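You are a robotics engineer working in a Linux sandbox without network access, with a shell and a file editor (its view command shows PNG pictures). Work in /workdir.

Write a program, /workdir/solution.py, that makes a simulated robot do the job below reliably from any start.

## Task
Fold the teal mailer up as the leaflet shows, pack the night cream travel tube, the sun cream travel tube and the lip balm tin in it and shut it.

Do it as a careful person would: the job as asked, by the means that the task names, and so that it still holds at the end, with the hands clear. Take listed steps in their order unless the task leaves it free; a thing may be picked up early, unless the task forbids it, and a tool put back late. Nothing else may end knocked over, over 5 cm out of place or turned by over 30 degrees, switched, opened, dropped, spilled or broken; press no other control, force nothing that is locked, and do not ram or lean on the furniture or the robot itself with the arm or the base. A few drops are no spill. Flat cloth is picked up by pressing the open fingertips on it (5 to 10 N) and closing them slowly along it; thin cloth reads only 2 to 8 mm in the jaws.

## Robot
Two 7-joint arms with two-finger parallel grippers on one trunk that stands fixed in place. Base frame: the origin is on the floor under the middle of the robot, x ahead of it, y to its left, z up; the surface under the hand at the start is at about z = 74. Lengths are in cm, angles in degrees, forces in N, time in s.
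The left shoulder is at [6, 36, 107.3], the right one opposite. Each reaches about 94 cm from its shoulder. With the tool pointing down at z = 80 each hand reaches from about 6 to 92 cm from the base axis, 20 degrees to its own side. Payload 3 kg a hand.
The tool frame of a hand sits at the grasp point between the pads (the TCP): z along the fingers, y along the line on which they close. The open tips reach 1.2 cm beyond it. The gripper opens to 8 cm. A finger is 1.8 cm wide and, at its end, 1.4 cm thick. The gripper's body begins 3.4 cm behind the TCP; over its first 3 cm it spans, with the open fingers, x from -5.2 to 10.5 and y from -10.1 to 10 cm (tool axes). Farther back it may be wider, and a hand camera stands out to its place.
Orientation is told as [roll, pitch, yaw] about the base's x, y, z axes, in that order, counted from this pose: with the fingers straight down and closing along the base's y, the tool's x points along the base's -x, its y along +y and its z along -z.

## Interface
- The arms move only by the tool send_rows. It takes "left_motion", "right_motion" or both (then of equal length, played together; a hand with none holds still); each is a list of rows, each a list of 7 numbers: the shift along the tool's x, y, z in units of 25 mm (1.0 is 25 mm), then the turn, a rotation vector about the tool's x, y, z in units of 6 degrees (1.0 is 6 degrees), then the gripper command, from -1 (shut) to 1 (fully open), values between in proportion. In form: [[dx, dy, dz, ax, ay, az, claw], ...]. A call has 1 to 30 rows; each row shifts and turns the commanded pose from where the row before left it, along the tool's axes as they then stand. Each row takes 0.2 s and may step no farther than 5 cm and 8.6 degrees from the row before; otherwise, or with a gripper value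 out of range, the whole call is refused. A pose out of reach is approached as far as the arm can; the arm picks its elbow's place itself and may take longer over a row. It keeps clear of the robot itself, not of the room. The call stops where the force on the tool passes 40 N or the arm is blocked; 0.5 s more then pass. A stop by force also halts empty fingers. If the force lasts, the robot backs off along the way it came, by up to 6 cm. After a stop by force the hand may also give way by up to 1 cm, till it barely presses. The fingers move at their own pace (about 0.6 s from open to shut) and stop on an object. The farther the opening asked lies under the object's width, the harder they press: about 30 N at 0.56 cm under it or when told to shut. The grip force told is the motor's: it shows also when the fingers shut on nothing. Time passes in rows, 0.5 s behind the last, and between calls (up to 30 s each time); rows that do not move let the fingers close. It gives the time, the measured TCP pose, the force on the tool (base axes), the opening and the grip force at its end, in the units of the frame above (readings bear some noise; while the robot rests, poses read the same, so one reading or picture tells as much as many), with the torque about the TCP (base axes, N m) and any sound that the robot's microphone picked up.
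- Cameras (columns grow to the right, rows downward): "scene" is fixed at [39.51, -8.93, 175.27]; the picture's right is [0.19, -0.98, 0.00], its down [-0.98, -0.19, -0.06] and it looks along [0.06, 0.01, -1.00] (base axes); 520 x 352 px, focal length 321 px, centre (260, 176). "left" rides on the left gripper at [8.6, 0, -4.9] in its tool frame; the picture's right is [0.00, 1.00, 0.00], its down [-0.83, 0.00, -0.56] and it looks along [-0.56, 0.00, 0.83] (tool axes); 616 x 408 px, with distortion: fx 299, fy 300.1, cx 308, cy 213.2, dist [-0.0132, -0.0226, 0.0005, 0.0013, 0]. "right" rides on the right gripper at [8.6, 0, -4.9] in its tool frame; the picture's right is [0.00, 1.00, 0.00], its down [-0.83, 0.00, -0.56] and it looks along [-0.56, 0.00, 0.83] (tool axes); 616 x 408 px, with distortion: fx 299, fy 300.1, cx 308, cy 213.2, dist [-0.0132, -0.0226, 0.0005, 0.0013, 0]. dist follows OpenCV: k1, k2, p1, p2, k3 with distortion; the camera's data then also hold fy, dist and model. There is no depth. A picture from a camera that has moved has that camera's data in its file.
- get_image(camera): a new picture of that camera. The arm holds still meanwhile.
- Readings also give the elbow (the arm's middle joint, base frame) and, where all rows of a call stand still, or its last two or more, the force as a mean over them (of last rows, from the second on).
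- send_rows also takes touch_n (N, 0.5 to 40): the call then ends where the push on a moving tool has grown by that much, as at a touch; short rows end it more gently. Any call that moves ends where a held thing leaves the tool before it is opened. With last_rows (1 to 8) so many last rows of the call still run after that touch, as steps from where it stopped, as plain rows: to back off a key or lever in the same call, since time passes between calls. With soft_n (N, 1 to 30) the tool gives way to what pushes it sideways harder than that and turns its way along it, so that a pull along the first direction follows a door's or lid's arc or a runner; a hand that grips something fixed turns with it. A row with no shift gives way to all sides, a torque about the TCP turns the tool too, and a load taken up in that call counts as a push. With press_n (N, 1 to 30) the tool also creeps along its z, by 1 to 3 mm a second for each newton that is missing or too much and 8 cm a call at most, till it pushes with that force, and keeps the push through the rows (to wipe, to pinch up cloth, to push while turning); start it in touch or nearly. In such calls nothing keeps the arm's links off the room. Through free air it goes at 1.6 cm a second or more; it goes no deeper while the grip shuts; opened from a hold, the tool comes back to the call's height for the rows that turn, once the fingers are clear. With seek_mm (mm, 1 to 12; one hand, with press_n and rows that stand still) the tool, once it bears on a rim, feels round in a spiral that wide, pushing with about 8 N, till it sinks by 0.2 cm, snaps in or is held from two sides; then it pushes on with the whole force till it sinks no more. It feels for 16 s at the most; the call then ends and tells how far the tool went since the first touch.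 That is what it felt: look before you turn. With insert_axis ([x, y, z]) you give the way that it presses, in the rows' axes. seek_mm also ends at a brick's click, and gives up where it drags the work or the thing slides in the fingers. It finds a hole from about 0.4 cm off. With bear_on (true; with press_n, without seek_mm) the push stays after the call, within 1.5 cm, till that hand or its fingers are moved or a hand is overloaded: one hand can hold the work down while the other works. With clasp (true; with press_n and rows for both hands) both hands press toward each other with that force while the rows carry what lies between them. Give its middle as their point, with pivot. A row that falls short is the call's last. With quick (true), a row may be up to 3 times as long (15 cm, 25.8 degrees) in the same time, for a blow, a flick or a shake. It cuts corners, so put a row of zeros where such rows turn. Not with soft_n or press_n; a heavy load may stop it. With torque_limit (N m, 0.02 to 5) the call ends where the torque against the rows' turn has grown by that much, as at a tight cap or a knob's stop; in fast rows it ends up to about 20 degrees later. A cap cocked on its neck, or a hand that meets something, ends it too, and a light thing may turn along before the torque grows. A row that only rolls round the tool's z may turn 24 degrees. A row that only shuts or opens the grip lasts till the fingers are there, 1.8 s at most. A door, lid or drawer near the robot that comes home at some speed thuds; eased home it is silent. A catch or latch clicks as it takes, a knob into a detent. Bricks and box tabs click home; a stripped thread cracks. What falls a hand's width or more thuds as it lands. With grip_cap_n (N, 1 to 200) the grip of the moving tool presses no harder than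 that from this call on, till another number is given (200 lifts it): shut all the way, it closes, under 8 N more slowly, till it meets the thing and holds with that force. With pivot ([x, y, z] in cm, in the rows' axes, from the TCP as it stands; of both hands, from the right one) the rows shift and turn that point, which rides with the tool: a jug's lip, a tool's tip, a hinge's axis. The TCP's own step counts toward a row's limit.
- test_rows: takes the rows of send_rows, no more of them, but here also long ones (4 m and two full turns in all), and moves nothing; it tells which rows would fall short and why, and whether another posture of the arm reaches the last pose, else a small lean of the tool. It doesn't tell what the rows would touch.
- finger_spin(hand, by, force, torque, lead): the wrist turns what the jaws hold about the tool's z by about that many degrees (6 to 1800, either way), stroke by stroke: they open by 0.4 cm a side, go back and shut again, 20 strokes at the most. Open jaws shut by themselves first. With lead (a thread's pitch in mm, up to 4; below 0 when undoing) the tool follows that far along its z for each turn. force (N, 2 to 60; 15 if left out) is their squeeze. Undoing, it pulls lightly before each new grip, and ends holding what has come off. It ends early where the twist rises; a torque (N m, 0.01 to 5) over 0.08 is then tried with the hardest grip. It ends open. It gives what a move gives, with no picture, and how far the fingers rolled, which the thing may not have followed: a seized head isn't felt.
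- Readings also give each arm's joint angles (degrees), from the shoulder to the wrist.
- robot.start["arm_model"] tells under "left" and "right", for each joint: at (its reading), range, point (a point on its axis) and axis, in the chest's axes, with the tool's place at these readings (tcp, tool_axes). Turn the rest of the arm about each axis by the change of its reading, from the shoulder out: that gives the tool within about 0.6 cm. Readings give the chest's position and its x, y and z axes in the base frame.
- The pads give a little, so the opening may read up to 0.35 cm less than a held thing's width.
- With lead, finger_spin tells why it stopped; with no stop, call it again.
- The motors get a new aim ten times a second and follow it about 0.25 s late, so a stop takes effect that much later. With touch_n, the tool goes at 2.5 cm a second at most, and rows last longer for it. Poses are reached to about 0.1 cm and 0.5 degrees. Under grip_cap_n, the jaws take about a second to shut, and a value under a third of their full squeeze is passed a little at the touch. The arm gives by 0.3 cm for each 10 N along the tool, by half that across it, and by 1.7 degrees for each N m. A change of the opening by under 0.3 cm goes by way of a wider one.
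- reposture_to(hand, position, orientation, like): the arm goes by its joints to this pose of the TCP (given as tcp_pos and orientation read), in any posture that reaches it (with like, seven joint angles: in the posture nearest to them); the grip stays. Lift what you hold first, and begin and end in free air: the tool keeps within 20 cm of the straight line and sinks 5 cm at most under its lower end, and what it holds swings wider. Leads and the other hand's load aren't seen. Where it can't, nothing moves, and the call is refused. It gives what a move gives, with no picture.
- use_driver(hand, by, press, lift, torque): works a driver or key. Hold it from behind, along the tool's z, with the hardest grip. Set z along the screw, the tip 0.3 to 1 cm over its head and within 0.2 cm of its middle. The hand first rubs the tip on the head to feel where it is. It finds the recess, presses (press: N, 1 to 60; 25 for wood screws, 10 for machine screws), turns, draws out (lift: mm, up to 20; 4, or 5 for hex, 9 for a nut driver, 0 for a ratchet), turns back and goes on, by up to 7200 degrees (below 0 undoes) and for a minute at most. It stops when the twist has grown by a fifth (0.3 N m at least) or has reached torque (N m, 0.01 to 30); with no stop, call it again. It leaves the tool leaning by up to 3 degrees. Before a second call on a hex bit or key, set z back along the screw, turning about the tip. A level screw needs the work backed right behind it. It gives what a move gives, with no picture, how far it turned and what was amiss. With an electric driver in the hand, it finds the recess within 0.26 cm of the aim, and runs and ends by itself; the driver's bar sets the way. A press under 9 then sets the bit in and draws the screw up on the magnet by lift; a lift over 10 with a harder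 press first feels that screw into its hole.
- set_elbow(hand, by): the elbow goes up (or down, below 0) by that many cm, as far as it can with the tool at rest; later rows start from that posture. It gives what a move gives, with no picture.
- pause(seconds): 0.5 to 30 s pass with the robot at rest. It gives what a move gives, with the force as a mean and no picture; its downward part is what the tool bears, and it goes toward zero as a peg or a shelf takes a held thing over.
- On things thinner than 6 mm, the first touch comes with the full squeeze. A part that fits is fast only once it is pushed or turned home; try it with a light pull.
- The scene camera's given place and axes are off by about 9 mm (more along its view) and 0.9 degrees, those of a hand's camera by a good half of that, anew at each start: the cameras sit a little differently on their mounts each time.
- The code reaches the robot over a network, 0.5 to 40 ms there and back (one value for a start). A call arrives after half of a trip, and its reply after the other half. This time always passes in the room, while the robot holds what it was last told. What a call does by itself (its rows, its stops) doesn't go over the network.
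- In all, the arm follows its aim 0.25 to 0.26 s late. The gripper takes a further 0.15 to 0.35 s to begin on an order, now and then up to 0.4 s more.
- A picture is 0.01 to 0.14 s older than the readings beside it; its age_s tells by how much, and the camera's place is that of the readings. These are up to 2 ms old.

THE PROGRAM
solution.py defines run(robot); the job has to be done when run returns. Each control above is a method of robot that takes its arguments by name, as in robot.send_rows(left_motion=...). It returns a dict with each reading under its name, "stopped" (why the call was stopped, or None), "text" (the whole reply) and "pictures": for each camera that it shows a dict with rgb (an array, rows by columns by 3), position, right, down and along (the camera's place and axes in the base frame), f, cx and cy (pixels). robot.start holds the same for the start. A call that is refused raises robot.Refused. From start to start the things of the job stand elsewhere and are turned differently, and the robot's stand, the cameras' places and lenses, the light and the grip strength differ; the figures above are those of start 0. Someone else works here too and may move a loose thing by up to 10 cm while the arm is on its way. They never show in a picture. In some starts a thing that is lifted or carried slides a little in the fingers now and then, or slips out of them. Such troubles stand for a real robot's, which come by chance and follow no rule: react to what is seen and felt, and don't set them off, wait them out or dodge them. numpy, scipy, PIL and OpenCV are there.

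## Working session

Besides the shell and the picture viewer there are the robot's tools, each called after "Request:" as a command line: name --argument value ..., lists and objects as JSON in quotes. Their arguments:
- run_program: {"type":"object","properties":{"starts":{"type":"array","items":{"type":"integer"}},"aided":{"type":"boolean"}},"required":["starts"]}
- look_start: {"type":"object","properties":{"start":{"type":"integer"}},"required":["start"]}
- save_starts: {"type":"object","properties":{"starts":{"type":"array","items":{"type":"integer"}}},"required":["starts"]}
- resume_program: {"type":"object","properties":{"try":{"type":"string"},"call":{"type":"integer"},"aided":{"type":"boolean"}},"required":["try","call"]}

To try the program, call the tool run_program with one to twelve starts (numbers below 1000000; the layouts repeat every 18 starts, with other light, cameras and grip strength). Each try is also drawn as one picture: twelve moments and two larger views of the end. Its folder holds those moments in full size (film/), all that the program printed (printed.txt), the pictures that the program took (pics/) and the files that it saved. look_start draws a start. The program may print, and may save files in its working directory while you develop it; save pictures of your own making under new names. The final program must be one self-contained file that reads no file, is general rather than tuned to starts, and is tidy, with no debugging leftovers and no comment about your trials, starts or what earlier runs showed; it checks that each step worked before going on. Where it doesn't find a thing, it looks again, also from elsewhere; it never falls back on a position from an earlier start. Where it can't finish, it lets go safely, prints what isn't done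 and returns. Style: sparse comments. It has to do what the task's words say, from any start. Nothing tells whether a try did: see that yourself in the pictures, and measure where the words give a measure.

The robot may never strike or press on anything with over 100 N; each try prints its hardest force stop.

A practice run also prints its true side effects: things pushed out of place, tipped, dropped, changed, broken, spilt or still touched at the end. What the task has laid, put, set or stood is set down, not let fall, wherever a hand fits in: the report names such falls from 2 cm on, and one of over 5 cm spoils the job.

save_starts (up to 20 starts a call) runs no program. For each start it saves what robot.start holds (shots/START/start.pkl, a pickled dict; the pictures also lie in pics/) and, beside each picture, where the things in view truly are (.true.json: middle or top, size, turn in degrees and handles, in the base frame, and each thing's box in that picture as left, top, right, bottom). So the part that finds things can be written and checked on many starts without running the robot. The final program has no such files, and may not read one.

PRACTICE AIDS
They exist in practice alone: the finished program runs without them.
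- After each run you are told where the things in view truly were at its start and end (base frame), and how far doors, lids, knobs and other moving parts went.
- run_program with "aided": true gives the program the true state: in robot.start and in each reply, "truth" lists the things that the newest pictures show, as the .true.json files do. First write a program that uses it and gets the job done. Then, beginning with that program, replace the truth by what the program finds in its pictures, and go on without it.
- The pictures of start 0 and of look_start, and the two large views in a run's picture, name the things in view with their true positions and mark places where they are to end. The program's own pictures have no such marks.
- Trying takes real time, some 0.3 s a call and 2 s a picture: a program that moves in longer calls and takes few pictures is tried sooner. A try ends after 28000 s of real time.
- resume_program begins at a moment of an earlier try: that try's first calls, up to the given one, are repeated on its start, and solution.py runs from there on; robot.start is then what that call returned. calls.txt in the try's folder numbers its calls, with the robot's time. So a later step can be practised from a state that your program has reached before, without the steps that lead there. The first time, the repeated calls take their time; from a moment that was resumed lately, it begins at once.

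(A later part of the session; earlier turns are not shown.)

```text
truly, at the end (base frame, cm): teal mailer right wall top middle [55.5, -8.8, 79.7], turned to 86.1 degrees (shut 90.0, open 0.0); teal mailer left wall top middle [54.8, 9.2, 79.7], turned to 89.1 degrees (shut 90.0, open 0.0); teal mailer right outer wall middle [55.5, -9.2, 76.9], turned to 89.5 degrees (shut 90.0, open 0.0); teal mailer right lid wing middle [55.5, -7.8, 77.4], turned to 95.8 degrees (shut 90.0, open 0.0); teal mailer right inner wall middle [55.5, -8.5, 77.0], turned to 93.2 degrees (shut 90.0, open 0.0); teal mailer left outer wall middle [54.8, 9.5, 76.9], turned to 89.5 degrees (shut 90.0, open 0.0); teal mailer left lid wing middle [54.9, 8.2, 77.4], turned to 95.6 degrees (shut 90.0, open 0.0); teal mailer left inner wall middle [54.9, 8.8, 77.0], turned to 90.1 degrees (shut 90.0, open 0.0); teal mailer lid middle [55.2, 0.2, 79.4], turned to 90.8 degrees (shut 90.0, open 0.0); teal mailer front wall middle [49.5, 0.0, 76.9], turned to 89.0 degrees (shut 90.0, open 0.0); teal mailer back wall middle [60.8, 0.4, 76.9], turned to 91.4 degrees (shut 90.0, open 0.0)
truly, parts that move: teal mailer left lid wing turns from 90 (shut) to 0 (open) degrees: 0 at the start, -3.2 to 172 on the way, 95.6 at the end; teal mailer left back ear turns from 90 (shut) to 0 (open) degrees: 0 at the start, 0 to 91.4 on the way, 89.5 at the end; teal mailer front wall turns from 90 (shut) to 0 (open) degrees: 0 at the start, 0 to 132 on the way, 89 at the end; teal mailer lid turns from 90 (shut) to 0 (open) degrees: -0 at the start, -1.4 to 90.8 on the way, 90.8 at the end; teal mailer tuck flap turns from 90 (shut) to 0 (open) degrees: -0 at the start, -0 to 115.2 on the way, 88.8 at the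 end; teal mailer right front ear turns from 90 (shut) to 0 (open) degrees: -0 at the start, -0 to 154.8 on the way, 89.5 at the end; teal mailer left front ear turns from 90 (shut) to 0 (open) degrees: -0 at the start, -0 to 149.5 on the way, 89.5 at the end; teal mailer left wall top turns from 90 (shut) to 0 (open) degrees: -0 at the start, -0 to 99.1 on the way, 89.1 at the end
The mailer is folded, packed and shut.

start 34: the program ran to its end; ended at 802 s after 416 calls; force stops 0; side effects: none; picture: runs/066_start34/film.png
truly, at the start (base frame, cm): teal mailer middle [55.7, 9.1, 74.1], turned 140.0 degrees; night cream travel tube middle [52.9, 38.3, 74.8], turned -88.0 degrees; teal mailer inside top [55.4, 8.8, 74.3], turned 140.0 degrees; sun cream travel tube middle [45.4, -22.9, 74.8], turned -73.0 degrees; lip balm tin middle [48.3, -36.2, 74.9], turned 135.0 degrees; teal mailer right front ear middle [52.3, 22.8, 74.1], turned to -0.0 degrees (shut 90.0, open 0.0); teal mailer front wall middle [61.1, 15.5, 74.1], turned to 0.0 degrees (shut 90.0, open 0.0); teal mailer right outer wall middle [46.5, 16.9, 74.1], turned to -0.0 degrees (shut 90.0, open 0.0); teal mailer right wall top middle [44.1, 18.9, 74.1], turned to 0.0 degrees (shut 90.0, open 0.0); teal mailer right inner wall middle [41.8, 20.9, 74.1], turned to 0.0 degrees (shut 90.0, open 0.0); teal mailer left lid wing middle [52.6, -10.3, 74.1], turned to 0.0 degrees (shut 90.0, open 0.0); teal mailer left back ear middle [59.0, -4.6, 74.1], turned to 0.0 degrees (shut 90.0, open 0.0); teal mailer left front ear middle [69.8, 8.0, 74.1], turned to -0.0 degrees (shut 90.0, open 0.0); teal mailer right back ear middle [41.6, 10.2, 74.1], turned to 0.0 degrees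 (shut 90.0, open 0.0); teal mailer back wall middle [50.2, 2.7, 74.1], turned to -0.0 degrees (shut 90.0, open 0.0); teal mailer left inner wall middle [69.5, -2.7, 74.1], turned to 0.0 degrees (shut 90.0, open 0.0)
truly, at the end (base frame, cm): teal mailer right wall top middle [53.9, -9.3, 79.7], turned to 89.0 degrees (shut 90.0, open 0.0); teal mailer left wall top middle [53.7, 8.7, 79.7], turned to 89.0 degrees (shut 90.0, open 0.0); teal mailer right outer wall middle [53.9, -9.6, 76.9], turned to 89.5 degrees (shut 90.0, open 0.0); teal mailer right lid wing middle [53.8, -8.3, 77.6], turned to 95.8 degrees (shut 90.0, open 0.0); teal mailer right inner wall middle [53.9, -8.9, 77.0], turned to 90.2 degrees (shut 90.0, open 0.0); teal mailer left outer wall middle [53.7, 9.1, 76.9], turned to 89.5 degrees (shut 90.0, open 0.0); teal mailer left lid wing middle [53.7, 7.8, 77.6], turned to 93.7 degrees (shut 90.0, open 0.0); teal mailer left inner wall middle [53.7, 8.4, 77.0], turned to 90.3 degrees (shut 90.0, open 0.0); teal mailer lid middle [53.8, -0.3, 79.6], turned to 89.3 degrees (shut 90.0, open 0.0); teal mailer tuck flap middle [48.4, -0.3, 77.1], turned to 90.2 degrees (shut 90.0, open 0.0); teal mailer front wall middle [48.1, -0.3, 76.9], turned to 89.0 degrees (shut 90.0, open 0.0); teal mailer back wall middle [59.4, -0.2, 76.9], turned to 91.4 degrees (shut 90.0, open 0.0); mailer leaflet middle [87.4, 9.3, 87.3], turned -95.0 degrees
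truly, parts that move: teal mailer right front ear turns from 90 (shut) to 0 (open) degrees: -0 at the start, -0.1 to 154.7 on the way, 89.5 at the end; teal mailer front wall turns from 90 (shut) to 0 (open) degrees: 0 at the start, 0 to 134 on the way, 89 at the end; teal mailer right outer wall turns from 90 (shut) to 0 (open) degrees: -0 at the start, -0 to 90.5 on the way, 89.5 at the end; teal mailer right wall top turns from 90 (shut) to 0 (open) degrees: 0 at the start, -0.1 to 99.1 on the way, 89 at the end; teal mailer right inner wall turns from 90 (shut) to 0 (open) degrees: 0 at the start, 0 to 108.1 on the way, 90.2 at the end; teal mailer left lid wing turns from 90 (shut) to 0 (open) degrees: 0 at the start, -0.1 to 172 on the way, 93.7 at the end; teal mailer left back ear turns from 90 (shut) to 0 (open) degrees: 0 at the start, 0 to 90 on the way, 89.5 at the end; teal mailer left front ear turns from 90 (shut) to 0 (open) degrees: -0 at the start, -0 to 149.6 on the way, 89.5 at the end
Trouble with clearing the sun cream tube away: stopped in row 9 (right hand): the held thing left the tool; the commanded pose is now the measured one
Trouble with packing the sun cream tube: stopped in row 10 (right hand): the held thing left the tool; the commanded pose is now the measured one
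The mailer is folded, packed and shut.

start 35: the program ran to its end; ended at 844 s after 407 calls; force stops 2, the hardest at 47 N; side effects: none; picture: runs/066_start35/film.png
truly, at the start (base frame, cm): teal mailer middle [67.4, 6.3, 74.1], turned 69.0 degrees; night cream travel tube middle [52.3, 33.8, 74.8], turned -76.0 degrees; teal mailer inside top [67.0, 6.4, 74.3], turned 69.0 degrees; sun cream travel tube middle [48.8, -27.1, 74.8], turned -89.0 degrees; lip balm tin middle [60.2, -28.1, 74.9], turned -25.0 degrees; teal mailer right lid wing middle [55.3, 21.7, 74.1], turned to 0.0 degrees (shut 90.0, open 0.0); teal mailer right back ear middle [63.7, 19.9, 74.1], turned to 0.0 degrees (shut 90.0, open 0.0); teal mailer right inner wall middle [73.8, 23.3, 74.1], turned to 0.0 degrees (shut 90.0, open 0.0); teal mailer right wall top middle [72.7, 20.5, 74.1], turned to 0.0 degrees (shut 90.0, open 0.0); teal mailer lid middle [51.8, 12.1, 74.1], turned to -0.0 degrees (shut 90.0, open 0.0); teal mailer right outer wall middle [71.7, 17.6, 74.1], turned to -0.0 degrees (shut 90.0, open 0.0); teal mailer tuck flap middle [44.5, 14.9, 74.1], turned to -0.0 degrees (shut 90.0, open 0.0); teal mailer back wall middle [59.5, 9.2, 74.1], turned to -0.0 degrees (shut 90.0, open 0.0); teal mailer left inner wall middle [61.0, -10.8, 74.1], turned to 0.0 degrees (shut 90.0, open 0.0); teal mailer left wall top middle [62.1, -7.9, 74.1], turned to 0.0 degrees (shut 90.0, open 0.0); teal mailer right front ear middle [79.2, 14.1, 74.1], turned to -0.0 degrees (shut 90.0, open 0.0)
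truly, at the end (base frame, cm): teal mailer middle [54.2, -0.1, 74.1], turned -90.0 degrees; night cream travel tube middle [52.6, 39.8, 74.8], turned -92.0 degrees; teal mailer inside top [54.6, -0.1, 74.3], turned -90.0 degrees; sun cream travel tube middle [55.7, -46.9, 74.8], turned -91.0 degrees; lip balm tin middle [55.5, -37.2, 74.9], turned -25.0 degrees; teal mailer right lid wing middle [61.2, -10.4, 85.2], turned to -0.7 degrees (shut 90.0, open 0.0); teal mailer left lid wing middle [59.2, 7.8, 85.4], turned to 97.0 degrees (shut 90.0, open 0.0); teal mailer right wall top middle [54.2, -9.2, 79.7], turned to 85.2 degrees (shut 90.0, open 0.0); teal mailer left inner wall middle [54.3, 17.9, 75.3], turned to -1.2 degrees (shut 90.0, open 0.0); teal mailer tuck flap middle [62.2, -0.2, 92.9], turned to 0.5 degrees (shut 90.0, open 0.0); teal mailer right outer wall middle [54.2, -9.5, 76.9], turned to 89.5 degrees (shut 90.0, open 0.0); teal mailer left wall top middle [54.3, 15.0, 74.5], turned to 14.3 degrees (shut 90.0, open 0.0); teal mailer right front ear middle [51.0, -9.2, 76.8], turned to 89.5 degrees (shut 90.0, open 0.0); teal mailer right inner wall middle [54.2, -8.8, 77.0], turned to 94.0 degrees (shut 90.0, open 0.0); teal mailer left front ear middle [51.1, 8.8, 76.8], turned to 90.2 degrees (shut 90.0, open 0.0); teal mailer right back ear middle [57.7, -9.2, 77.0], turned to 89.6 degrees (shut 90.0, open 0.0)
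truly, parts that move: teal mailer right lid wing turns from 90 (shut) to 0 (open) degrees: 0 at the start, -3 to 0.3 on the way, -0.7 at the end; teal mailer right back ear turns from 90 (shut) to 0 (open) degrees: 0 at the start, 0 to 91.4 on the way, 89.6 at the end; teal mailer right inner wall turns from 90 (shut) to 0 (open) degrees: 0 at the start, 0 to 115.2 on the way, 94 at the end; teal mailer right wall top turns from 90 (shut) to 0 (open) degrees: 0 at the start, 0 to 87.3 on the way, 85.2 at the end; teal mailer lid turns from 90 (shut) to 0 (open) degrees: -0 at the start, -3.7 to 7.2 on the way, -1.1 at the end; teal mailer right outer wall turns from 90 (shut) to 0 (open) degrees: -0 at the start, -0 to 90.5 on the way, 89.5 at the end; teal mailer tuck flap turns from 90 (shut) to 0 (open) degrees: -0 at the start, -0 to 1.8 on the way, 0.5 at the end; teal mailer back wall turns from 90 (shut) to 0 (open) degrees: -0 at the start, -0.2 to 114.6 on the way, 83.7 at the end
Trouble with the left side wall: stopped in row 13 (left hand): the force on the tool passed its limit at 47 N (the readings are from after the stop); the commanded pose is now the measured one
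Stopped: the left ears did not succeed. Not done: folding the mailer, packing the lip balm tin, packing the sun cream tube, packing the night cream tube, shutting the lid.

start 23: the program ran to its end; ended at 838 s after 425 calls; force stops 2, the hardest at 40 N; side effects: none; picture: runs/066_start23/film.png
truly, at the start (base frame, cm): teal mailer middle [70.4, 3.2, 74.1], turned 89.0 degrees; night cream travel tube middle [55.3, 28.0, 74.8], turned -99.0 degrees; teal mailer inside top [70.0, 3.2, 74.3], turned 89.0 degrees; sun cream travel tube middle [64.5, -24.9, 74.8], turned -94.0 degrees; lip balm tin middle [58.6, -17.8, 74.9], turned 167.0 degrees; teal mailer right inner wall middle [70.6, 21.4, 74.1], turned to 0.0 degrees (shut 90.0, open 0.0); teal mailer right wall top middle [70.6, 18.4, 74.1], turned to 0.0 degrees (shut 90.0, open 0.0); teal mailer right back ear middle [62.3, 14.7, 74.1], turned to 0.0 degrees (shut 90.0, open 0.0); teal mailer right outer wall middle [70.5, 15.3, 74.1], turned to -0.0 degrees (shut 90.0, open 0.0); teal mailer right lid wing middle [53.8, 13.6, 74.1], turned to 0.0 degrees (shut 90.0, open 0.0); teal mailer right front ear middle [78.8, 14.6, 74.1], turned to -0.0 degrees (shut 90.0, open 0.0); teal mailer back wall middle [62.0, 3.3, 74.1], turned to -0.0 degrees (shut 90.0, open 0.0); teal mailer left lid wing middle [53.6, -6.8, 74.1], turned to 0.0 degrees (shut 90.0, open 0.0); teal mailer lid middle [53.8, 3.4, 74.1], turned to -0.0 degrees (shut 90.0, open 0.0); teal mailer left back ear middle [62.0, -8.2, 74.1], turned to 0.0 degrees (shut 90.0, open 0.0); teal mailer front wall middle [78.8, 3.1, 74.1], turned to 0.0 degrees (shut 90.0, open 0.0)
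truly, at the end (base frame, cm): teal mailer right wall top middle [55.2, -8.8, 79.7], turned to 86.5 degrees (shut 90.0, open 0.0); teal mailer left wall top middle [54.8, 9.3, 79.7], turned to 89.3 degrees (shut 90.0, open 0.0); teal mailer right outer wall middle [55.2, -9.1, 76.9], turned to 89.5 degrees (shut 90.0, open 0.0); teal mailer right lid wing middle [55.1, -7.8, 77.6], turned to 95.1 degrees (shut 90.0, open 0.0); teal mailer left outer wall middle [54.8, 9.6, 76.9], turned to 89.5 degrees (shut 90.0, open 0.0); teal mailer right inner wall middle [55.2, -8.4, 77.0], turned to 92.7 degrees (shut 90.0, open 0.0); teal mailer left lid wing middle [54.8, 8.3, 77.6], turned to 94.8 degrees (shut 90.0, open 0.0); teal mailer left inner wall middle [54.8, 8.9, 77.0], turned to 90.0 degrees (shut 90.0, open 0.0); teal mailer lid middle [55.0, 0.3, 79.6], turned to 89.6 degrees (shut 90.0, open 0.0); teal mailer tuck flap middle [49.6, 0.1, 77.1], turned to 90.0 degrees (shut 90.0, open 0.0); teal mailer front wall middle [49.3, 0.1, 76.9], turned to 89.0 degrees (shut 90.0, open 0.0); teal mailer back wall middle [60.6, 0.4, 76.9], turned to 91.4 degrees (shut 90.0, open 0.0)
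truly, parts that move: teal mailer right inner wall turns from 90 (shut) to 0 (open) degrees: 0 at the start, 0 to 109.5 on the way, 92.7 at the end; teal mailer right wall top turns from 90 (shut) to 0 (open) degrees: 0 at the start, 0 to 88.1 on the way, 86.5 at the end; teal mailer right back ear turns from 90 (shut) to 0 (open) degrees: 0 at the start, 0 to 91.1 on the way, 89.5 at the end; teal mailer right outer wall turns from 90 (shut) to 0 (open) degrees: -0 at the start, -0 to 90.5 on the way, 89.5 at the end; teal mailer right lid wing turns from 90 (shut) to 0 (open) degrees: 0 at the start, -2.5 to 172 on the way, 95.1 at the end; teal mailer right front ear turns from 90 (shut) to 0 (open) degrees: -0 at the start, -0 to 149.8 on the way, 89.5 at the end; teal mailer back wall turns from 90 (shut) to 0 (open) degrees: -0 at the start, -0.1 to 114.6 on the way, 91.4 at the end; teal mailer left lid wing turns from 90 (shut) to 0 (open) degrees: 0 at the start, -5.5 to 172 on the way, 94.8 at the end
The mailer is folded, packed and shut.

start 25: the program ran to its end; ended at 797 s after 402 calls; force stops 0; side effects: none; picture: runs/066_start25/film.png
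truly, at the start (base frame, cm): teal mailer middle [57.3, 7.3, 74.1], turned 102.0 degrees; night cream travel tube middle [56.6, 35.1, 74.8], turned -114.0 degrees; teal mailer inside top [56.9, 7.2, 74.3], turned 102.0 degrees; sun cream travel tube middle [56.6, -19.4, 74.8], turned -101.0 degrees; lip balm tin middle [44.3, -14.9, 74.9], turned 7.0 degrees; teal mailer right wall top middle [54.2, 22.2, 74.1], turned to 0.0 degrees (shut 90.0, open 0.0); teal mailer right inner wall middle [53.5, 25.2, 74.1], turned to 0.0 degrees (shut 90.0, open 0.0); teal mailer right back ear middle [46.8, 16.9, 74.1], turned to 0.0 degrees (shut 90.0, open 0.0); teal mailer right outer wall middle [54.8, 19.2, 74.1], turned to -0.0 degrees (shut 90.0, open 0.0); teal mailer right lid wing middle [38.8, 13.9, 74.1], turned to 0.0 degrees (shut 90.0, open 0.0); teal mailer right front ear middle [63.0, 20.2, 74.1], turned to -0.0 degrees (shut 90.0, open 0.0); teal mailer back wall middle [49.0, 5.6, 74.1], turned to -0.0 degrees (shut 90.0, open 0.0); teal mailer lid middle [41.0, 3.9, 74.1], turned to -0.0 degrees (shut 90.0, open 0.0); teal mailer front wall middle [65.5, 9.0, 74.1], turned to 0.0 degrees (shut 90.0, open 0.0); teal mailer left inner wall middle [61.0, -10.5, 74.1], turned to 0.0 degrees (shut 90.0, open 0.0); teal mailer left wall top middle [60.4, -7.5, 74.1], turned to 0.0 degrees (shut 90.0, open 0.0)
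truly, at the end (base frame, cm): teal mailer right wall top middle [54.2, -8.8, 79.7], turned to 87.2 degrees (shut 90.0, open 0.0); teal mailer left wall top middle [53.8, 9.3, 79.7], turned to 89.3 degrees (shut 90.0, open 0.0); teal mailer right outer wall middle [54.2, -9.1, 76.9], turned to 89.5 degrees (shut 90.0, open 0.0); teal mailer left outer wall middle [53.8, 9.6, 76.9], turned to 89.5 degrees (shut 90.0, open 0.0); teal mailer right lid wing middle [54.1, -7.8, 77.5], turned to 95.3 degrees (shut 90.0, open 0.0); teal mailer right inner wall middle [54.2, -8.4, 77.0], turned to 92.0 degrees (shut 90.0, open 0.0); teal mailer left lid wing middle [53.8, 8.2, 77.5], turned to 95.7 degrees (shut 90.0, open 0.0); teal mailer left inner wall middle [53.8, 8.9, 77.0], turned to 89.9 degrees (shut 90.0, open 0.0); teal mailer lid middle [54.0, 0.2, 79.5], turned to 90.5 degrees (shut 90.0, open 0.0); teal mailer front wall middle [48.3, 0.1, 76.9], turned to 89.0 degrees (shut 90.0, open 0.0); teal mailer back wall middle [59.6, 0.4, 76.9], turned to 91.4 degrees (shut 90.0, open 0.0)
truly, parts that move: teal mailer right wall top turns from 90 (shut) to 0 (open) degrees: 0 at the start, 0 to 99.3 on the way, 87.2 at the end; teal mailer right inner wall turns from 90 (shut) to 0 (open) degrees: 0 at the start, 0 to 110.4 on the way, 92 at the end; teal mailer right back ear turns from 90 (shut) to 0 (open) degrees: 0 at the start, 0 to 91.2 on the way, 89.5 at the end; teal mailer right outer wall turns from 90 (shut) to 0 (open) degrees: -0 at the start, -0 to 90.5 on the way, 89.5 at the end; teal mailer right lid wing turns from 90 (shut) to 0 (open) degrees: 0 at the start, -1.4 to 172 on the way, 95.3 at the end; teal mailer right front ear turns from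 90 (shut) to 0 (open) degrees: -0 at the start, -0 to 156.2 on the way, 89.5 at the end; teal mailer back wall turns from 90 (shut) to 0 (open) degrees: -0 at the start, -0.2 to 114.6 on the way, 91.4 at the end; teal mailer lid turns from 90 (shut) to 0 (open) degrees: -0 at the start, -1.2 to 90.5 on the way, 90.5 at the end
The mailer is folded, packed and shut.
```

```bash
cd /workdir && Q=1 dev/L 066 '*' '!!|GIVE|DONE|FORCE|SHORT|heard|ARMS|leant' 140 | awk '/^##/{c=0} c++<14'
```

```text
## 066_start20 313 656.5 s get_image
 (72) stopped in row 2 (left hand): FORCE at 40 N
!! trouble stopped in row 2 (left hand): FORCE a
 (195) heard: click, click
GIVE UP the left ears did not succeed
## 066_start22 378 751.9 s get_image
 (209) heard: click, click
 (235) heard: click, click
DONE t=752
## 066_start23 425 838.1 s get_image
 (117) stopped in row 8 (left hand): FORCE at 40 N
 (141) stopped in row 5 (left hand): FORCE at 40 N
 (266) heard: click, click
 (291) heard: click, click
DONE t=838
## 066_start25 402 797.1 s get_image
 (242) heard: click, click
 (268) heard: click, click
DONE t=797
## 066_start26 438 859.5 s get_image
 (218) heard: click, click
 (241) stopped in row 11 (left hand): FORCE at 45 N
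!! trouble stopped in row 11 (left hand): FORCE 
 (261) stopped in row 12 (left hand): FORCE at 49 N
!! trouble stopped in row 12 (left hand): FORCE 
 (280) ARMS gap 0.3 l5 l5 | q [45,32,-12,127,17,23,17] [47,27,-11,132,89,27,-134]
 (285) heard: click, click
DONE t=859
## 066_start31 441 837.7 s get_image
 (140) stopped in row 1 (left hand): FORCE at 40 N
!! trouble stopped in row 1 (left hand): FORCE a
 (234) heard: click, click
 (258) heard: click, click
!! trouble the lip balm tin is not in the fingers
!! trouble stopped in row 11 (left hand): the held thing left the tool; the comma
DONE t=838
## 066_start32 472 921.9 s get_image
 (296) heard: click, click
 (320) heard: click, click
 (435) left SHORT(row 11: the arm is stretched; short by 0.8 cm and 1.0 degrees) | q [21,76,0,25,30,116,-60] [95,62,-64,148,164,108,-209]
!! trouble a pose was out of reach
 (439) left SHORT(row 2: the arm is stretched; short by 1.2 cm and 0.0 degrees) | q [20,75,1,25,29,117,-59] [95,62,-64,148,164,108,-209]
 (440) left SHORT(row 3: the arm is stretched; short by 2.0 cm and 0.0 degrees) | q [18,71,11,28,21,118,-56] [95,62,-64,148,164,108,-209]
DONE t=922
## 066_start33 385 747.3 s get_image
 (226) heard: click, click
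 (251) heard: click, click
DONE t=747
## 066_start34 416 801.9 s get_image
!! trouble stopped in row 9 (right hand): the held thing left the tool; the comma
 (224) heard: click, click
 (251) heard: click, click
!! trouble stopped in row 10 (right hand): the held thing left the tool; the comm
 (308) right SHORT(row 11: the arm is stretched; short by 0.9 cm and 2.0 degrees) | q [38,-14,-24,138,-7,56,-72] [1,72,-13,29,13,79,61]
 (313) right SHORT(row 4: the arm is stretched; short by 1.1 cm and 0.0 degrees) | q [38,-14,-24,138,-7,56,-72] [0,71,-12,26,12,84,61]
 (314) right SHORT(row 3: the arm is stretched; short by 1.7 cm and 0.0 degrees) | q [38,-14,-24,138,-7,56,-72] [-1,67,-8,29,8,85,62]
DONE t=802
## 066_start35 407 844.0 s get_image
 (135) stopped in row 8 (left hand): FORCE at 40 N
 (327) heard: click, click
 (345) stopped in row 13 (left hand): FORCE at 47 N
!! trouble stopped in row 13 (left hand): FORCE 
 (350) left SHORT(row 3: the arm would meet the other arm; short by 1.8 cm and 0.0 degrees) | q [43,11,-12,128,8,39,25] [66,32,-33,130,92,39
GIVE UP the left ears did not succeed
```

```bash
cd /workdir; for s in 20 35 26; do dev/L 066 $s . 200 | awk '/== the left side/{c++} c==1' | grep -v seat: | sed -E 's/ r(fe|be|o|t|i)=[-0-9]+//g' | head -9; done; for s in 22 23 25 31 32 33 34; do dev/L 066 $s . 200 | awk '/== the left side/{c++} c==1' | grep -E 'hold|caught' | sed -E 's/ r(fe|be|o|t|i)=[-0-9]+//g; s/ r:.*M\[/ M[/'| head -2; done
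```

```text
== the left side wall t=423
[209] hold r:[5.3 -5.6 3.2] f[0.1 -3. 9.5] w0.29 M[54.7, -0.1, 74.1],-89.0,0 F=90 B=91 lfe=74 lbe=84
[211] tipped l:[-26.3 -3.2 28.9] f[-0.2 -0.2 -0.2] w7.96 r:[5.3 -3.3 7.8] f[0.6 -0.9 1.5] w0.29 M[55.1, -0.1, 76.6],-90.0,26 F=90 B=91 lfe=74 lbe=84
[214] caught l:[-21.5 -3.2 1.5] f[-0. -0.6 -0.9] w0.00 r:[5.3 -5.6 3.1] f[1.4 -2. 10.] w0.29 M[54.7, -0.1, 74.1],-90.0,0 F=90 B=91 lfe=74 lo=9 lt=5 li=4
[215] lifted l:[-9. -1.5 10.2] f[0.4 -0.3 -0.3] w0.00 r:[5.3 -5.5 3.1] f[0.6 0.9 8.7] w0.29 M[54.9, -0.1, 74.1],-90.0,0 F=89 lfe=75 lbe=84 lo=2
[216] rolled l:[-8.1 -1.4 2.1] f[0.4 -0.1 -0.2] w3.99 r:[5.3 -5.5 3.1] f[-0.1 -0.1 8.2] w0.29 M[54.8, 0.0, 74.1],-89.0,0 F=89 lfe=79 lbe=84 lo=2 lt=4 li=-2
[260] led r:[5.3 -5.7 3.2] f[-0.3 0.5 -0.5] w0.28 M[54.5, -0.1, 74.3],-89.0,0 F=90 lfe=77 lbe=84 lo=2
[261] let go r:[5.3 -5.7 3.2] f[-0.9 -0.3 0.3] w3.97 M[54.5, -0.1, 74.1],-89.0,0 F=90 lfe=77 lbe=84 lo=2
[265] look [54.6 -0.] -89.1 fit0.91 mis0.007 err[0.1 0.1] -0.1 F=92/nan B=90/nan lbe=75/84 lfe=75/77 lo=3/nan lt=-0/4 li=-1/-2/nan/90
== the left side wall t=669
[338] hold r:[5.3 -5.4 3.2] f[-1.1 -1. 8.5] w0.28 M[54.5, -0.3, 74.1],-90.0,0 F=89 B=88 lfe=72 lbe=83
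[340] tipped l:[-25.9 -3.5 28.8] f[-0.6 0.3 -0.1] w7.96 r:[5.4 -2.9 7.8] f[-1.1 0.3 -1.] w0.28 M[55.2, -0.3, 76.7],-90.0,26 F=91 B=88 lfe=72 lbe=83
[343] caught l:[-21. -3.1 1.1] f[-0.7 -0.9 -0.1] w0.00 r:[5.4 -5.4 3.1] f[2.2 0. 10.4] w0.28 M[54.6, -0.4, 74.1],-91.0,0 F=89 B=88 lfe=72 lo=9 lt=6 li=5
[344] lifted l:[-8.4 -1.7 10.1] f[0.2 -0.9 -0.4] w0.00 r:[5.3 -5.4 3.1] f[-1.5 0.9 10.] w0.28 M[54.6, -0.2, 74.2],-90.0,0 F=89 lfe=73 lbe=83 lo=2
 (345) stopped in row 13 (left hand): FORCE at 47 N
!! trouble stopped in row 13 (left hand): FORCE 
[345] trouble l:[-7.2 -1.2 5.] f[0.7 0.4 2.1] w3.98 r:[5.3 -5.4 3.1] f[1.1 -0.9 0.] w0.28 M[54.5, -0.2, 74.2],-90.0,0 F=91 lfe=76 lbe=83 lo=2 lt=14
 (350) left SHORT(row 3: the arm would meet the other arm; short by 1.8 cm and 0.0 degrees) | q [43,11,-12,128,8,39,25] [66,32,-33,130,92,39,-133]
== the left side wall t=466
[234] hold r:[5.1 -5.8 3.2] f[0.8 -3.8 10.4] w0.28 M[53.2, 0.1, 74.1],-91.0,0 F=90 B=90 lfe=71 lbe=83
[236] tipped l:[-26. -3.6 28.8] f[-0.6 0.9 -0.1] w8.01 r:[5.2 -3.4 7.8] f[0.8 0.2 -0.1] w0.28 M[53.7, 0.1, 76.6],-91.0,25 F=90 B=90 lfe=71 lbe=83
[239] caught l:[-21.2 -3.1 1.3] f[-0.7 -0.3 0.6] w0.01 r:[5.2 -5.8 3.2] f[0.5 -2.1 11.8] w0.28 M[53.3, 0.1, 74.1],-91.0,0 F=89 B=90 lfe=71 lo=10 lt=6 li=5
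[240] lifted l:[-8.7 -1.6 10.1] f[-1.4 -2.4 1.3] w0.01 r:[5.2 -5.7 3.2] f[0.8 2.9 7.7] w0.33 M[53.8, -0.1, 74.1],-93.0,0 F=87 lfe=88 lo=78 lt=32 li=8
 (241) stopped in row 11 (left hand): FORCE at 45 N
!! trouble stopped in row 11 (left hand): FORCE 
[241] trouble l:[-7.8 -1.4 6.] f[-0.2 0.5 2.1] w4.02 r:[5.2 -5.6 3.2] f[2.3 0.9 2.1] w0.30 M[53.6, -0.1, 74.2],-92.0,0 F=88 lfe=88 lbe=88 lo=76 lt=93 li=3
[254] look [53.4 0.2] -91.6 fit0.90 mis0.012 err[-0.1 0.1] 0.4 F=90/nan B=89/nan lbe=75/nan lfe=74/84 lo=42/40 lt=-4/49 li=55/1/nan/90
[222] hold M[55.4, -0.2, 74.2],-91.0,0 F=91 B=89 lfe=73 lbe=74
[227] caught l:[-21.1 -3.1 1.3] f[-1.1 -0.7 0.] w0.00 M[55.6, -0.2, 74.1],-92.0,0 F=89 B=89 lfe=73 lo=10 lt=6 li=5
[279] hold M[54.7, 0.1, 74.1],-91.0,0 F=90 B=90 lfe=77 lbe=87
[284] caught l:[-21.1 -3.1 1.2] f[-2.3 -0.6 -1.] w0.00 M[54.9, -0.1, 74.1],-91.0,0 F=90 B=90 lfe=77 lo=9 lt=6 li=6
[256] hold M[54.1, 0.0, 74.1],-90.0,0 F=90 B=90 lfe=73 lbe=82
[261] caught l:[-21.1 -3.1 1.4] f[0.4 -0.6 -0.6] w0.01 M[54.1, -0.1, 74.2],-91.0,0 F=90 B=90 lfe=73 lo=10 lt=6 li=5
[246] hold M[55.1, -0.2, 74.1],-91.0,0 F=90 B=91 lfe=75 lbe=81
[251] caught l:[-21.2 -3.1 1.3] f[0.4 -1.3 -0.6] w0.00 M[55.4, -0.1, 74.2],-91.0,0 F=90 B=91 lfe=75 lo=10 lt=6 li=5
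[307] hold M[55.2, -0.1, 74.1],-91.0,0 F=90 B=90 lfe=73 lbe=80
[312] caught l:[-21.1 -2.9 1.5] f[-1. -0.5 -0.3] w0.00 M[55.1, -0.3, 74.1],-91.0,0 F=90 B=90 lfe=73 lo=10 lt=6 li=5
[239] hold M[54.2, 0.1, 74.1],-89.0,0 F=89 B=90 lfe=73 lbe=85
[244] caught l:[-21. -3.1 1.4] f[-1.8 -0.8 -0.7] w0.00 M[54.3, 0.1, 74.1],-90.0,0 F=89 B=90 lfe=73 lo=10 lt=6 li=5
[239] hold M[53.7, 0.1, 74.1],-90.0,0 F=89 B=90 lfe=74 lbe=83
[244] caught l:[-21.4 -3.1 1.4] f[-2. -0. 0.4] w0.01 M[53.7, 0.0, 74.2],-91.0,0 F=90 B=90 lfe=74 lo=9 lt=5 li=4
```

```bash
cd /workdir && for s in 20 31 23 35; do Q=1 dev/L 066 $s . 170 | grep -B3 -A3 -E 'FORCE at 40' | grep -v seat: | head -16; echo; done
```

```text
[69] look [49.4 -0.1] -89.8 fit0.99 mis0.003 err[0.1 0.] 0.2 F=68/68
== the back wall t=125
== moving the mailer t=125
 (72) stopped in row 2 (left hand): FORCE at 40 N
!! trouble stopped in row 2 (left hand): FORCE a
[72] trouble l:[-0. -5.5 2.9] f[-0.1 0. 0.8] w0.26 r:[25.7 -3.3 29.] f[-0.2 0.3 -0.7] w7.99 M[49.6, -0.2, 74.2],-90.0,0 F=89
[80] look [50.3 -0.1] -90.0 fit0.99 mis0.003 err[0. 0.] 0.0 F=68/nan

[137] look [49.8 2.7] -155.5 fit0.98 mis0.005 err[0.1 0.1] 0.5 B=70/70 F=68/67 L=3/1
== the left ears t=262
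== moving the mailer t=262
 (140) stopped in row 1 (left hand): FORCE at 40 N
!! trouble stopped in row 1 (left hand): FORCE a
[140] trouble l:[-0.1 -5.6 2.8] f[-0.6 -0.1 0.] w0.25 r:[15.6 25.3 28.8] f[0.1 -0.4 -0.5] w7.99 M[49.7, 2.5, 74.2],-156.0,0 F=90 B=66
[148] look [50.3 1.6] -155.6 fit0.98 mis0.005 err[0.1 0.] 0.4 B=66/66 F=68/67 L=2/0

 push to [54.23 -0. 73.99] -89.99999999999999 {'left': (-18.3, 5.17, 93, 93), 'right': (18.3, 5.17, 87, 87)}
[112] look [54.2 0.] -90.2 fit1.00 mis0.003 err[-0. -0.1] -0.2
[116] under l:[0.1 0.6 0.8] f[-1.9 -5.2 15.] w7.97 r:[-0. -11.1 -2.4] f[-1. 0.8 0.] w4.02 M[54.3, 0.1, 74.1],-90.0,0 
 (117) stopped in row 8 (left hand): FORCE at 40 N
[119] front begun l:[0.2 1. 0.7] f[1.1 0.1 13.5] w7.96 r:[0.1 -10.5 1.4] f[0. -0.2 0.5] w4.02 M[55.0, 0.0, 74.1],-90.0,0 
[120] front over l:[0.2 1. 0.7] f[0.6 -0.3 15.3] w7.96 r:[0. -3.1 2.6] f[-0.3 0.2 0.2] w4.02 M[55.0, 0.0, 74.1],-90.0,0 
[127] look [55. -0.1] -90.1 fit1.00 mis0.002 err[0. -0.1] -0.1 F=-0/nan
--
 push to [54.23 0.01 73.99] -90.08421249441345 {'left': (-14.2, -8.4, 180, 180), 'right': (10.9, 20.5, 69, 69)}
[136] look [54. -0.1] -89.8 fit1.00 mis0.002 err[0. -0.1] 0.2 F=-0/nan
[140] under l:[-0. 0.7 0.7] f[-4. -4.9 15.9] w7.97 r:[-0.2 -11. -2.3] f[-0.6 0.2 -0.8] w4.02 M[54.1, 0.0, 74.1],-90.0,0 
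 (141) stopped in row 5 (left hand): FORCE at 40 N
[143] front begun l:[0.1 1.1 0.8] f[-0.3 2. 15.5] w7.97 r:[0. -10.6 1.2] f[-0.4 -2.7 -3.4] w4.02 M[54.5, -0.2, 74.2],-90.0,1 F=21
[144] front over l:[0.1 1.1 0.8] f[-0.5 2.3 13.4] w7.97 r:[-0.1 -3.1 2.8] f[-0.8 -1. 3.9] w4.02 M[54.5, -0.2, 74.1],-90.0,0 F=132
[151] look [54.5 -0.2] -90.0 fit1.00 mis0.003 err[-0. -0.] 0.0 F=66/66

 resync left [-0.16 -0.52 0.32] [0.2 0. -0.1]
[130] look [44.3 0.] -89.8 fit0.99 mis0.002 err[-0.1 -0.1] 0.2
[134] under l:[-0.1 0.8 0.8] f[-5.4 -2.9 16.8] w7.98 r:[-0.2 -10.8 -2.4] f[-0.5 -0.6 0.4] w4.02 M[44.4, 0.0, 74.1],-90.0,0 
 (135) stopped in row 8 (left hand): FORCE at 40 N
[137] front begun l:[-0. 1. 0.8] f[-0.3 -0.1 16.1] w7.98 r:[0. -10.6 1.3] f[0.9 -3.4 -3.7] w4.02 M[44.7, -0.1, 74.2],-90.0,0 F=24
[138] front over l:[-0. 1. 0.8] f[0. 0. 13.9] w7.98 r:[0. -3. 2.8] f[-0.3 -1.8 3.5] w4.02 M[44.7, -0.1, 74.1],-90.0,0 F=134
[145] look [44.7 -0.1] -89.8 fit0.99 mis0.003 err[-0. -0.] 0.2 F=67/nan
```

```bash
cd /workdir && Q=1 dev/L 066 32 . 190 | sed -n '/== the lid/,$p' | sed -E 's/ r(fe|be|o|t|i)=[-0-9]+//g; s/ l(fe|be|o|t|i)=[-0-9]+//g' | head -32; Q=1 dev/L 066 34 . 150 | sed -n '/== packing the sun/,/== packing the night/p' | head -30
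```

```text
== the lid t=832
[433] tuck held r:[5.3 5.5 18.5] f[-0.1 0.3 4.7] w0.25 M[55.2, -0.1, 74.2],-90.0,0 F=90 B=90 lw=95 rw=96
[434] tuck carried r:[5.7 -4.5 13.4] f[0.8 0.9 2.4] w0.25 M[58.0, -0.4, 75.2],-90.0,11 F=90 B=91 L=49 T=14 lw=95 rw=96
 (435) left SHORT(row 11: the arm is stretched; short by 0.8 cm and 1.0 degrees) | q [21,76,0,25,30,116,-60] [95,62,-64,148,164,108,-209]
!! trouble a pose was out of reach
[435] trouble l:[-1.1 8.1 13.3] f[0.2 0.5 0.3] w7.95 r:[5.7 -4.5 13.4] f[0.3 0.1 1.6] w0.25 M[57.8, -0.3, 75.2],-89.0,10 F=90 B=91 L=49 T=15 lw=95 rw=96
 (439) left SHORT(row 2: the arm is stretched; short by 1.2 cm and 0.0 degrees) | q [20,75,1,25,29,117,-59] [95,62,-64,148,164,108,-209]
 (440) left SHORT(row 3: the arm is stretched; short by 2.0 cm and 0.0 degrees) | q [18,71,11,28,21,118,-56] [95,62,-64,148,164,108,-209]
[449] look [54.3 -2.8] -81.4 fit0.51 mis0.048 err[0. 0.3] -0.4 L=33/26 T=21/23
== the lid t=873
[452] tuck held r:[5.3 -2.1 16.1] f[-0.5 -1.7 4.3] w0.25 M[54.4, -3.1, 74.1],-81.0,0 F=90 B=91 L=32 T=21 lw=95 rw=96
[453] tuck carried r:[5.6 -4.6 13.3] f[-0. 0.6 0.8] w0.25 M[54.8, -3.4, 74.2],-82.0,0 F=90 B=91 L=48 T=26 lw=95 rw=96
[455] lid met l:[-0.8 3.1 7.6] f[-0.5 6.8 10.5] w8.01 r:[5.6 -4.8 13.3] f[1.9 -4.2 0.1] w0.25 M[54.5, -3.4, 74.1],-81.0,0 F=90 B=91 L=48 T=26 lw=95 rw=96
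[460] at tuck l:[-0.8 2.6 7.] f[0.2 0.1 2.7] w7.99 r:[-1.5 -7.9 13.9] f[0.2 0.5 0.6] w0.03 M[53.7, -3.6, 74.1],-80.0,0 F=90 B=91 L=52 T=24 lw=95 rw=96
[461] tuck pushed l:[-0.8 3. 7.1] f[0.3 6.3 -0.9] w8.00 r:[-1.3 -4.6 8.4] f[0.2 -4.2 3.3] w0.03 M[54.6, -3.6, 74.1],-81.0,0 F=90 B=91 L=57 T=121 lw=95 rw=96
[462] down l:[-0.8 2.7 6.9] f[-0.5 5.3 0.1] w8.00 r:[-1.3 -4.8 7.8] f[-0.9 -4. 1.5] w0.03 M[54.5, -3.6, 74.1],-81.0,0 F=90 B=91 L=59 T=119 lw=95 rw=96
[463] down l:[-0.7 2.5 6.7] f[0.6 3.8 2.5] w7.99 r:[-1.3 -5.1 7.2] f[-0.2 -3.4 0.5] w0.03 M[54.4, -3.6, 74.1],-81.0,0 F=90 B=91 L=62 T=118 lw=95 rw=96
[464] down l:[-0.8 2.3 6.5] f[-0.4 2.6 3.2] w7.98 r:[-1.2 -5.6 6.7] f[0.9 -3.6 -1.] w0.03 M[54.4, -3.6, 74.1],-81.0,0 F=90 B=91 L=67 T=113 lw=95 rw=96
[465] down l:[-0.8 2.1 6.3] f[0.1 2.8 1.] w7.97 r:[-1.2 -5.9 6.1] f[0.4 -3.4 1.4] w0.03 M[54.4, -3.6, 74.1],-81.0,0 F=90 B=91 L=72 T=106 lw=95 rw=96
[467] shut l:[-0.7 1.7 5.] f[-0.2 -0.2 2.6] w7.99 r:[-1.1 -10.7 9.] f[-0.5 -0.1 -0.1] w0.03 M[54.0, -3.6, 74.1],-80.0,0 F=89 B=91 L=91 T=89 lw=95 rw=96
 resync right [-0.23 0.3 0.1] [0. -0.1 -0.]
[472] look [53.9 -3.6] -81.0 fit0.69 mis0.023 err[-0.1 0.] -1.0 L=112/nan T=90/nan
DONE t=922
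== packing the sun cream tube t=561
 inspect sun cream tube 13.666666666666666 15
[288] sun c at [62.1 -37.] -178 like0.95 err[0.2 -0.] -0
[291] sun c gripped w2.94 fz0.0 inhand[-0.2 -0. 0.9] tilt98
 (293) stopped in row 10 (right hand): the held thing left the tool; the commanded pose is now the measured one
!! trouble stopped in row 10 (right hand): the held thing left the tool; the comm
[293] trouble l:[-26. -3. 28.8] f[-1.3 -1.2 1.2] w8.00 r:[24.9 -0.5 2.1] f[-0.1 -0.6 -0.1] w0.00 M[53.6, 0.0, 74.1],-90.0,0 F=89 B=89 rt=89
[302] look [53.6 0.1] -90.3 fit0.86 mis0.009 err[0. 0.1] -0.3 L=1/nan
== packing the sun cream tube t=591
 inspect sun cream tube 13.333333333333334 15
[307] sun c at [87.5 -40.9] 111 like0.74 err[27.7 26.6] -73
 (308) right SHORT(row 11: the arm is stretched; short by 0.9 cm and 2.0 degrees) | q [38,-14,-24,138,-7,56,-72] [1,72,-13,29,13,79,61]
 (313) right SHORT(row 4: the arm is stretched; short by 1.1 cm and 0.0 degrees) | q [38,-14,-24,138,-7,56,-72] [0,71,-12,26,12,84,61]
 (314) right SHORT(row 3: the arm is stretched; short by 1.7 cm and 0.0 degrees) | q [38,-14,-24,138,-7,56,-72] [-1,67,-8,29,8,85,62]
[317] sun c at [52.7 -24.4] -175 like0.97 err[-0.1 0.1] 1
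[319] sun c at [53. -24.5] -176 like0.96 err[0.2 0.] 0
[322] sun c gripped w2.94 fz0.9 inhand[0. 0. 1.2] tilt98
[326] sun c seat 72 72 w2.94 fz0.0 inhand[0. 0. 1.2] tilt95
[328] sun c in w2.94 fz-0.8 inhand[0. 0.1 1.2] tilt95 box[4.1 -0.2 1.5]
 inspect sun cream tube 35.333333333333336 15
[335] look [53.7 0.] -90.3 fit0.84 mis0.012 err[0.1 0.1] -0.3 L=1/nan
== packing the night cream tube t=639
```

```bash
cd /workdir && for s in 32 35 33 23 26; do Q=1 dev/L 066 $s 'seat:(pinched|pressed|seated)' 150 | head -4; done; Q=1 dev/L 066 '*' 'tuck carried|lid met' 150 | sed -E 's/ l[a-z]+=[0-9]+| r[a-z]+=[0-9]+//g' | grep -v '##'; grep -h -o 'like0\.[0-9]*' runs/06[56]*/log.txt | sort | uniq -c | head -20
```

```text
## 066_start32 472 921.9 s get_image
[228] seat:pinched tip[8.96 -1.38 1.53] f[0.2 1. -0.3] w0.87 g31.1 o90.0 t69.0 i111.1 x=8.70
[230] seat:pressed tip[8.96 -1.28 1.34] f[3.7 -5.6 12.5] w0.95 g3.8 o90.0 t68.9 i110.8 x=8.67
[232] seat:seated tip[8.91 -1.28 1.34] f[1.2 -6.5 18.] w1.36 g0.1 o89.7 t70.1 i106.3 x=8.35
## 066_start35 407 844.0 s get_image
[258] seat:pinched tip[9.17 -1.65 1.86] f[3.6 0.1 1.] w0.91 g40.8 o90.0 t69.0 i111.0 x=8.70
[260] seat:pressed tip[9.12 -1.55 1.39] f[6.9 -4.8 12.8] w0.96 g4.7 o90.0 t68.2 i111.4 x=8.66
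[262] seat:seated tip[9. -1.47 1.35] f[4.3 -2.9 17.5] w1.36 g1.0 o89.9 t69.3 i106.4 x=8.28
## 066_start33 385 747.3 s get_image
[200] seat:pinched tip[9.13 -1.48 1.81] f[-1.3 0.2 0.3] w0.92 g29.9 o90.0 t69.0 i111.1 x=8.70
[202] seat:pressed tip[9.12 -1.39 1.39] f[2.2 -1.8 12.9] w0.94 g4.2 o90.1 t68.0 i111.9 x=8.69
[204] seat:seated tip[9.07 -1.42 1.34] f[0.6 -6.6 18.5] w1.33 g0.3 o89.7 t69.8 i106.7 x=8.36
## 066_start23 425 838.1 s get_image
[264] seat:pinched tip[8.78 -1.53 1.79] f[2.6 1.4 0.4] w0.89 g30.1 o90.1 t70.7 i109.5 x=8.71
[266] seat:pressed tip[8.74 -1.42 1.26] f[2.9 -3.1 14.5] w0.99 g3.2 o90.0 t80.3 i99.5 x=8.64
[268] seat:seated tip[8.62 -1.4 1.16] f[2.1 -7.7 18.3] w1.36 g0.1 o90.5 t88.1 i92.3 x=8.69
## 066_start26 438 859.5 s get_image
[218] seat:pinched tip[9.17 -1.4 1.94] f[-0.3 0.4 5.] w0.93 g33.2 o90.0 t81.5 i98.9 x=8.70
[220] seat:pressed tip[9.17 -1.43 1.24] f[2.4 -1.7 14.4] w0.95 g4.4 o89.8 t83.2 i97.2 x=8.69
[222] seat:seated tip[9.04 -1.37 1.12] f[3.5 -6.4 18.1] w1.35 g0.1 o90.5 t89.7 i89.6 x=8.58
[358] tuck carried r:[5.5 -4.5 13.4] f[1.1 0.7 1.6] w0.27 M[55.7, -0.1, 74.7],-89.0,6 F=90 B=91 L=48 T=20
[360] lid met l:[-0.6 3.2 7.6] f[-0.3 3.9 6.7] w7.96 r:[5.6 -4.6 13.3] f[-0.1 -4.1 -0.8] w0.25 M[54.3, -0.1, 74.1],-89.0,0 B=91 L=48 T=26 
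[405] tuck carried r:[5.6 -4.5 13.3] f[-1.1 0.9 1.3] w0.28 M[57.3, 0.3, 74.9],-90.0,7 F=90 B=91 L=49 T=18
[407] lid met l:[-0.8 3.1 7.7] f[0.8 4.4 5.9] w8.00 r:[5.6 -4.7 13.3] f[-0.7 -3.8 -0.7] w0.27 M[55.4, 0.3, 74.1],-89.0,0 B=91 L=48 T=26 rw
[382] tuck carried r:[5.5 -4.6 13.3] f[-1.5 0.5 1.9] w0.25 M[55.8, 0.4, 74.6],-90.0,4 F=90 B=91 L=49 T=22
[384] lid met l:[-0.6 3.2 7.7] f[0.4 6.3 6.6] w8.00 r:[5.5 -4.8 13.3] f[-0.2 -3.9 -1.2] w0.24 M[54.6, 0.5, 74.1],-90.0,0 F=90 B=91 L=48 T=26 lw=
[400] tuck carried r:[5.6 -4.5 13.2] f[1.6 0. 1.6] w0.29 M[56.8, 0.5, 75.5],-91.0,14 F=91 B=91 L=50 T=11
[402] lid met l:[-0.7 3.1 7.5] f[-0.9 4. 6.2] w7.98 r:[5.5 -4.7 13.2] f[-0.4 -4.1 -0.4] w0.25 M[53.5, 0.7, 74.1],-90.0,0 B=91 L=48 T=26 rw
[422] lid met l:[-0.7 2.9 7.2] f[-0.8 1. 0.6] w7.97 r:[26.1 -4.9 28.8] f[0.2 -0.2 -0.3] w8.03 M[54.6, 0.5, 74.1],-88.0,0 F=91 B=91 L=51 T=40 lw=
[421] tuck carried r:[5.6 -4.5 13.6] f[0.1 0.5 2.1] w0.26 M[54.2, -0.3, 74.2],-90.0,0 F=90 B=91 L=46 T=27
[423] lid met l:[-0.7 3.2 7.7] f[-1.2 6.3 7.6] w7.97 r:[5.6 -4.7 13.5] f[0.8 -5.2 -0.2] w0.26 M[54.1, -0.2, 74.1],-89.0,0 F=90 B=91 L=47 T=26 lw
[434] tuck carried r:[5.7 -4.5 13.4] f[0.8 0.9 2.4] w0.25 M[58.0, -0.4, 75.2],-90.0,11 F=90 B=91 L=49 T=14
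[453] tuck carried r:[5.6 -4.6 13.3] f[-0. 0.6 0.8] w0.25 M[54.8, -3.4, 74.2],-82.0,0 F=90 B=91 L=48 T=26
[455] lid met l:[-0.8 3.1 7.6] f[-0.5 6.8 10.5] w8.01 r:[5.6 -4.8 13.3] f[1.9 -4.2 0.1] w0.25 M[54.5, -3.4, 74.1],-81.0,0 F=90 B=91 L=48 T=26 lw
[365] tuck carried r:[5.7 -4.5 13.3] f[-0.2 1. 1.2] w0.25 M[57.7, 0.4, 75.0],-89.0,9 F=90 B=91 L=49 T=16
[367] lid met l:[-0.8 3.2 7.6] f[-0.9 4.4 4.] w7.99 r:[5.7 -4.7 13.2] f[2.4 -3.6 -0.8] w0.25 M[55.5, 0.4, 74.1],-89.0,0 B=91 L=49 T=26 rw=
[396] tuck carried r:[5.6 -4.6 13.1] f[-0.8 1.7 1.3] w0.25 M[54.7, 0.0, 74.2],-90.0,0 F=90 B=91 L=49 T=26
[398] lid met l:[-0.8 3.3 7.5] f[-1. 5.7 6.6] w7.99 r:[5.5 -4.8 13.1] f[1.3 -5.3 1.4] w0.25 M[54.4, 0.1, 74.1],-89.0,0 F=90 B=91 L=50 T=25
      1 like0.74
      2 like0.87
      1 like0.89
      5 like0.90
      5 like0.91
      9 like0.92
     12 like0.93
      1 like0.94
     10 like0.95
     23 like0.96
     50 like0.97
     14 like0.98
```

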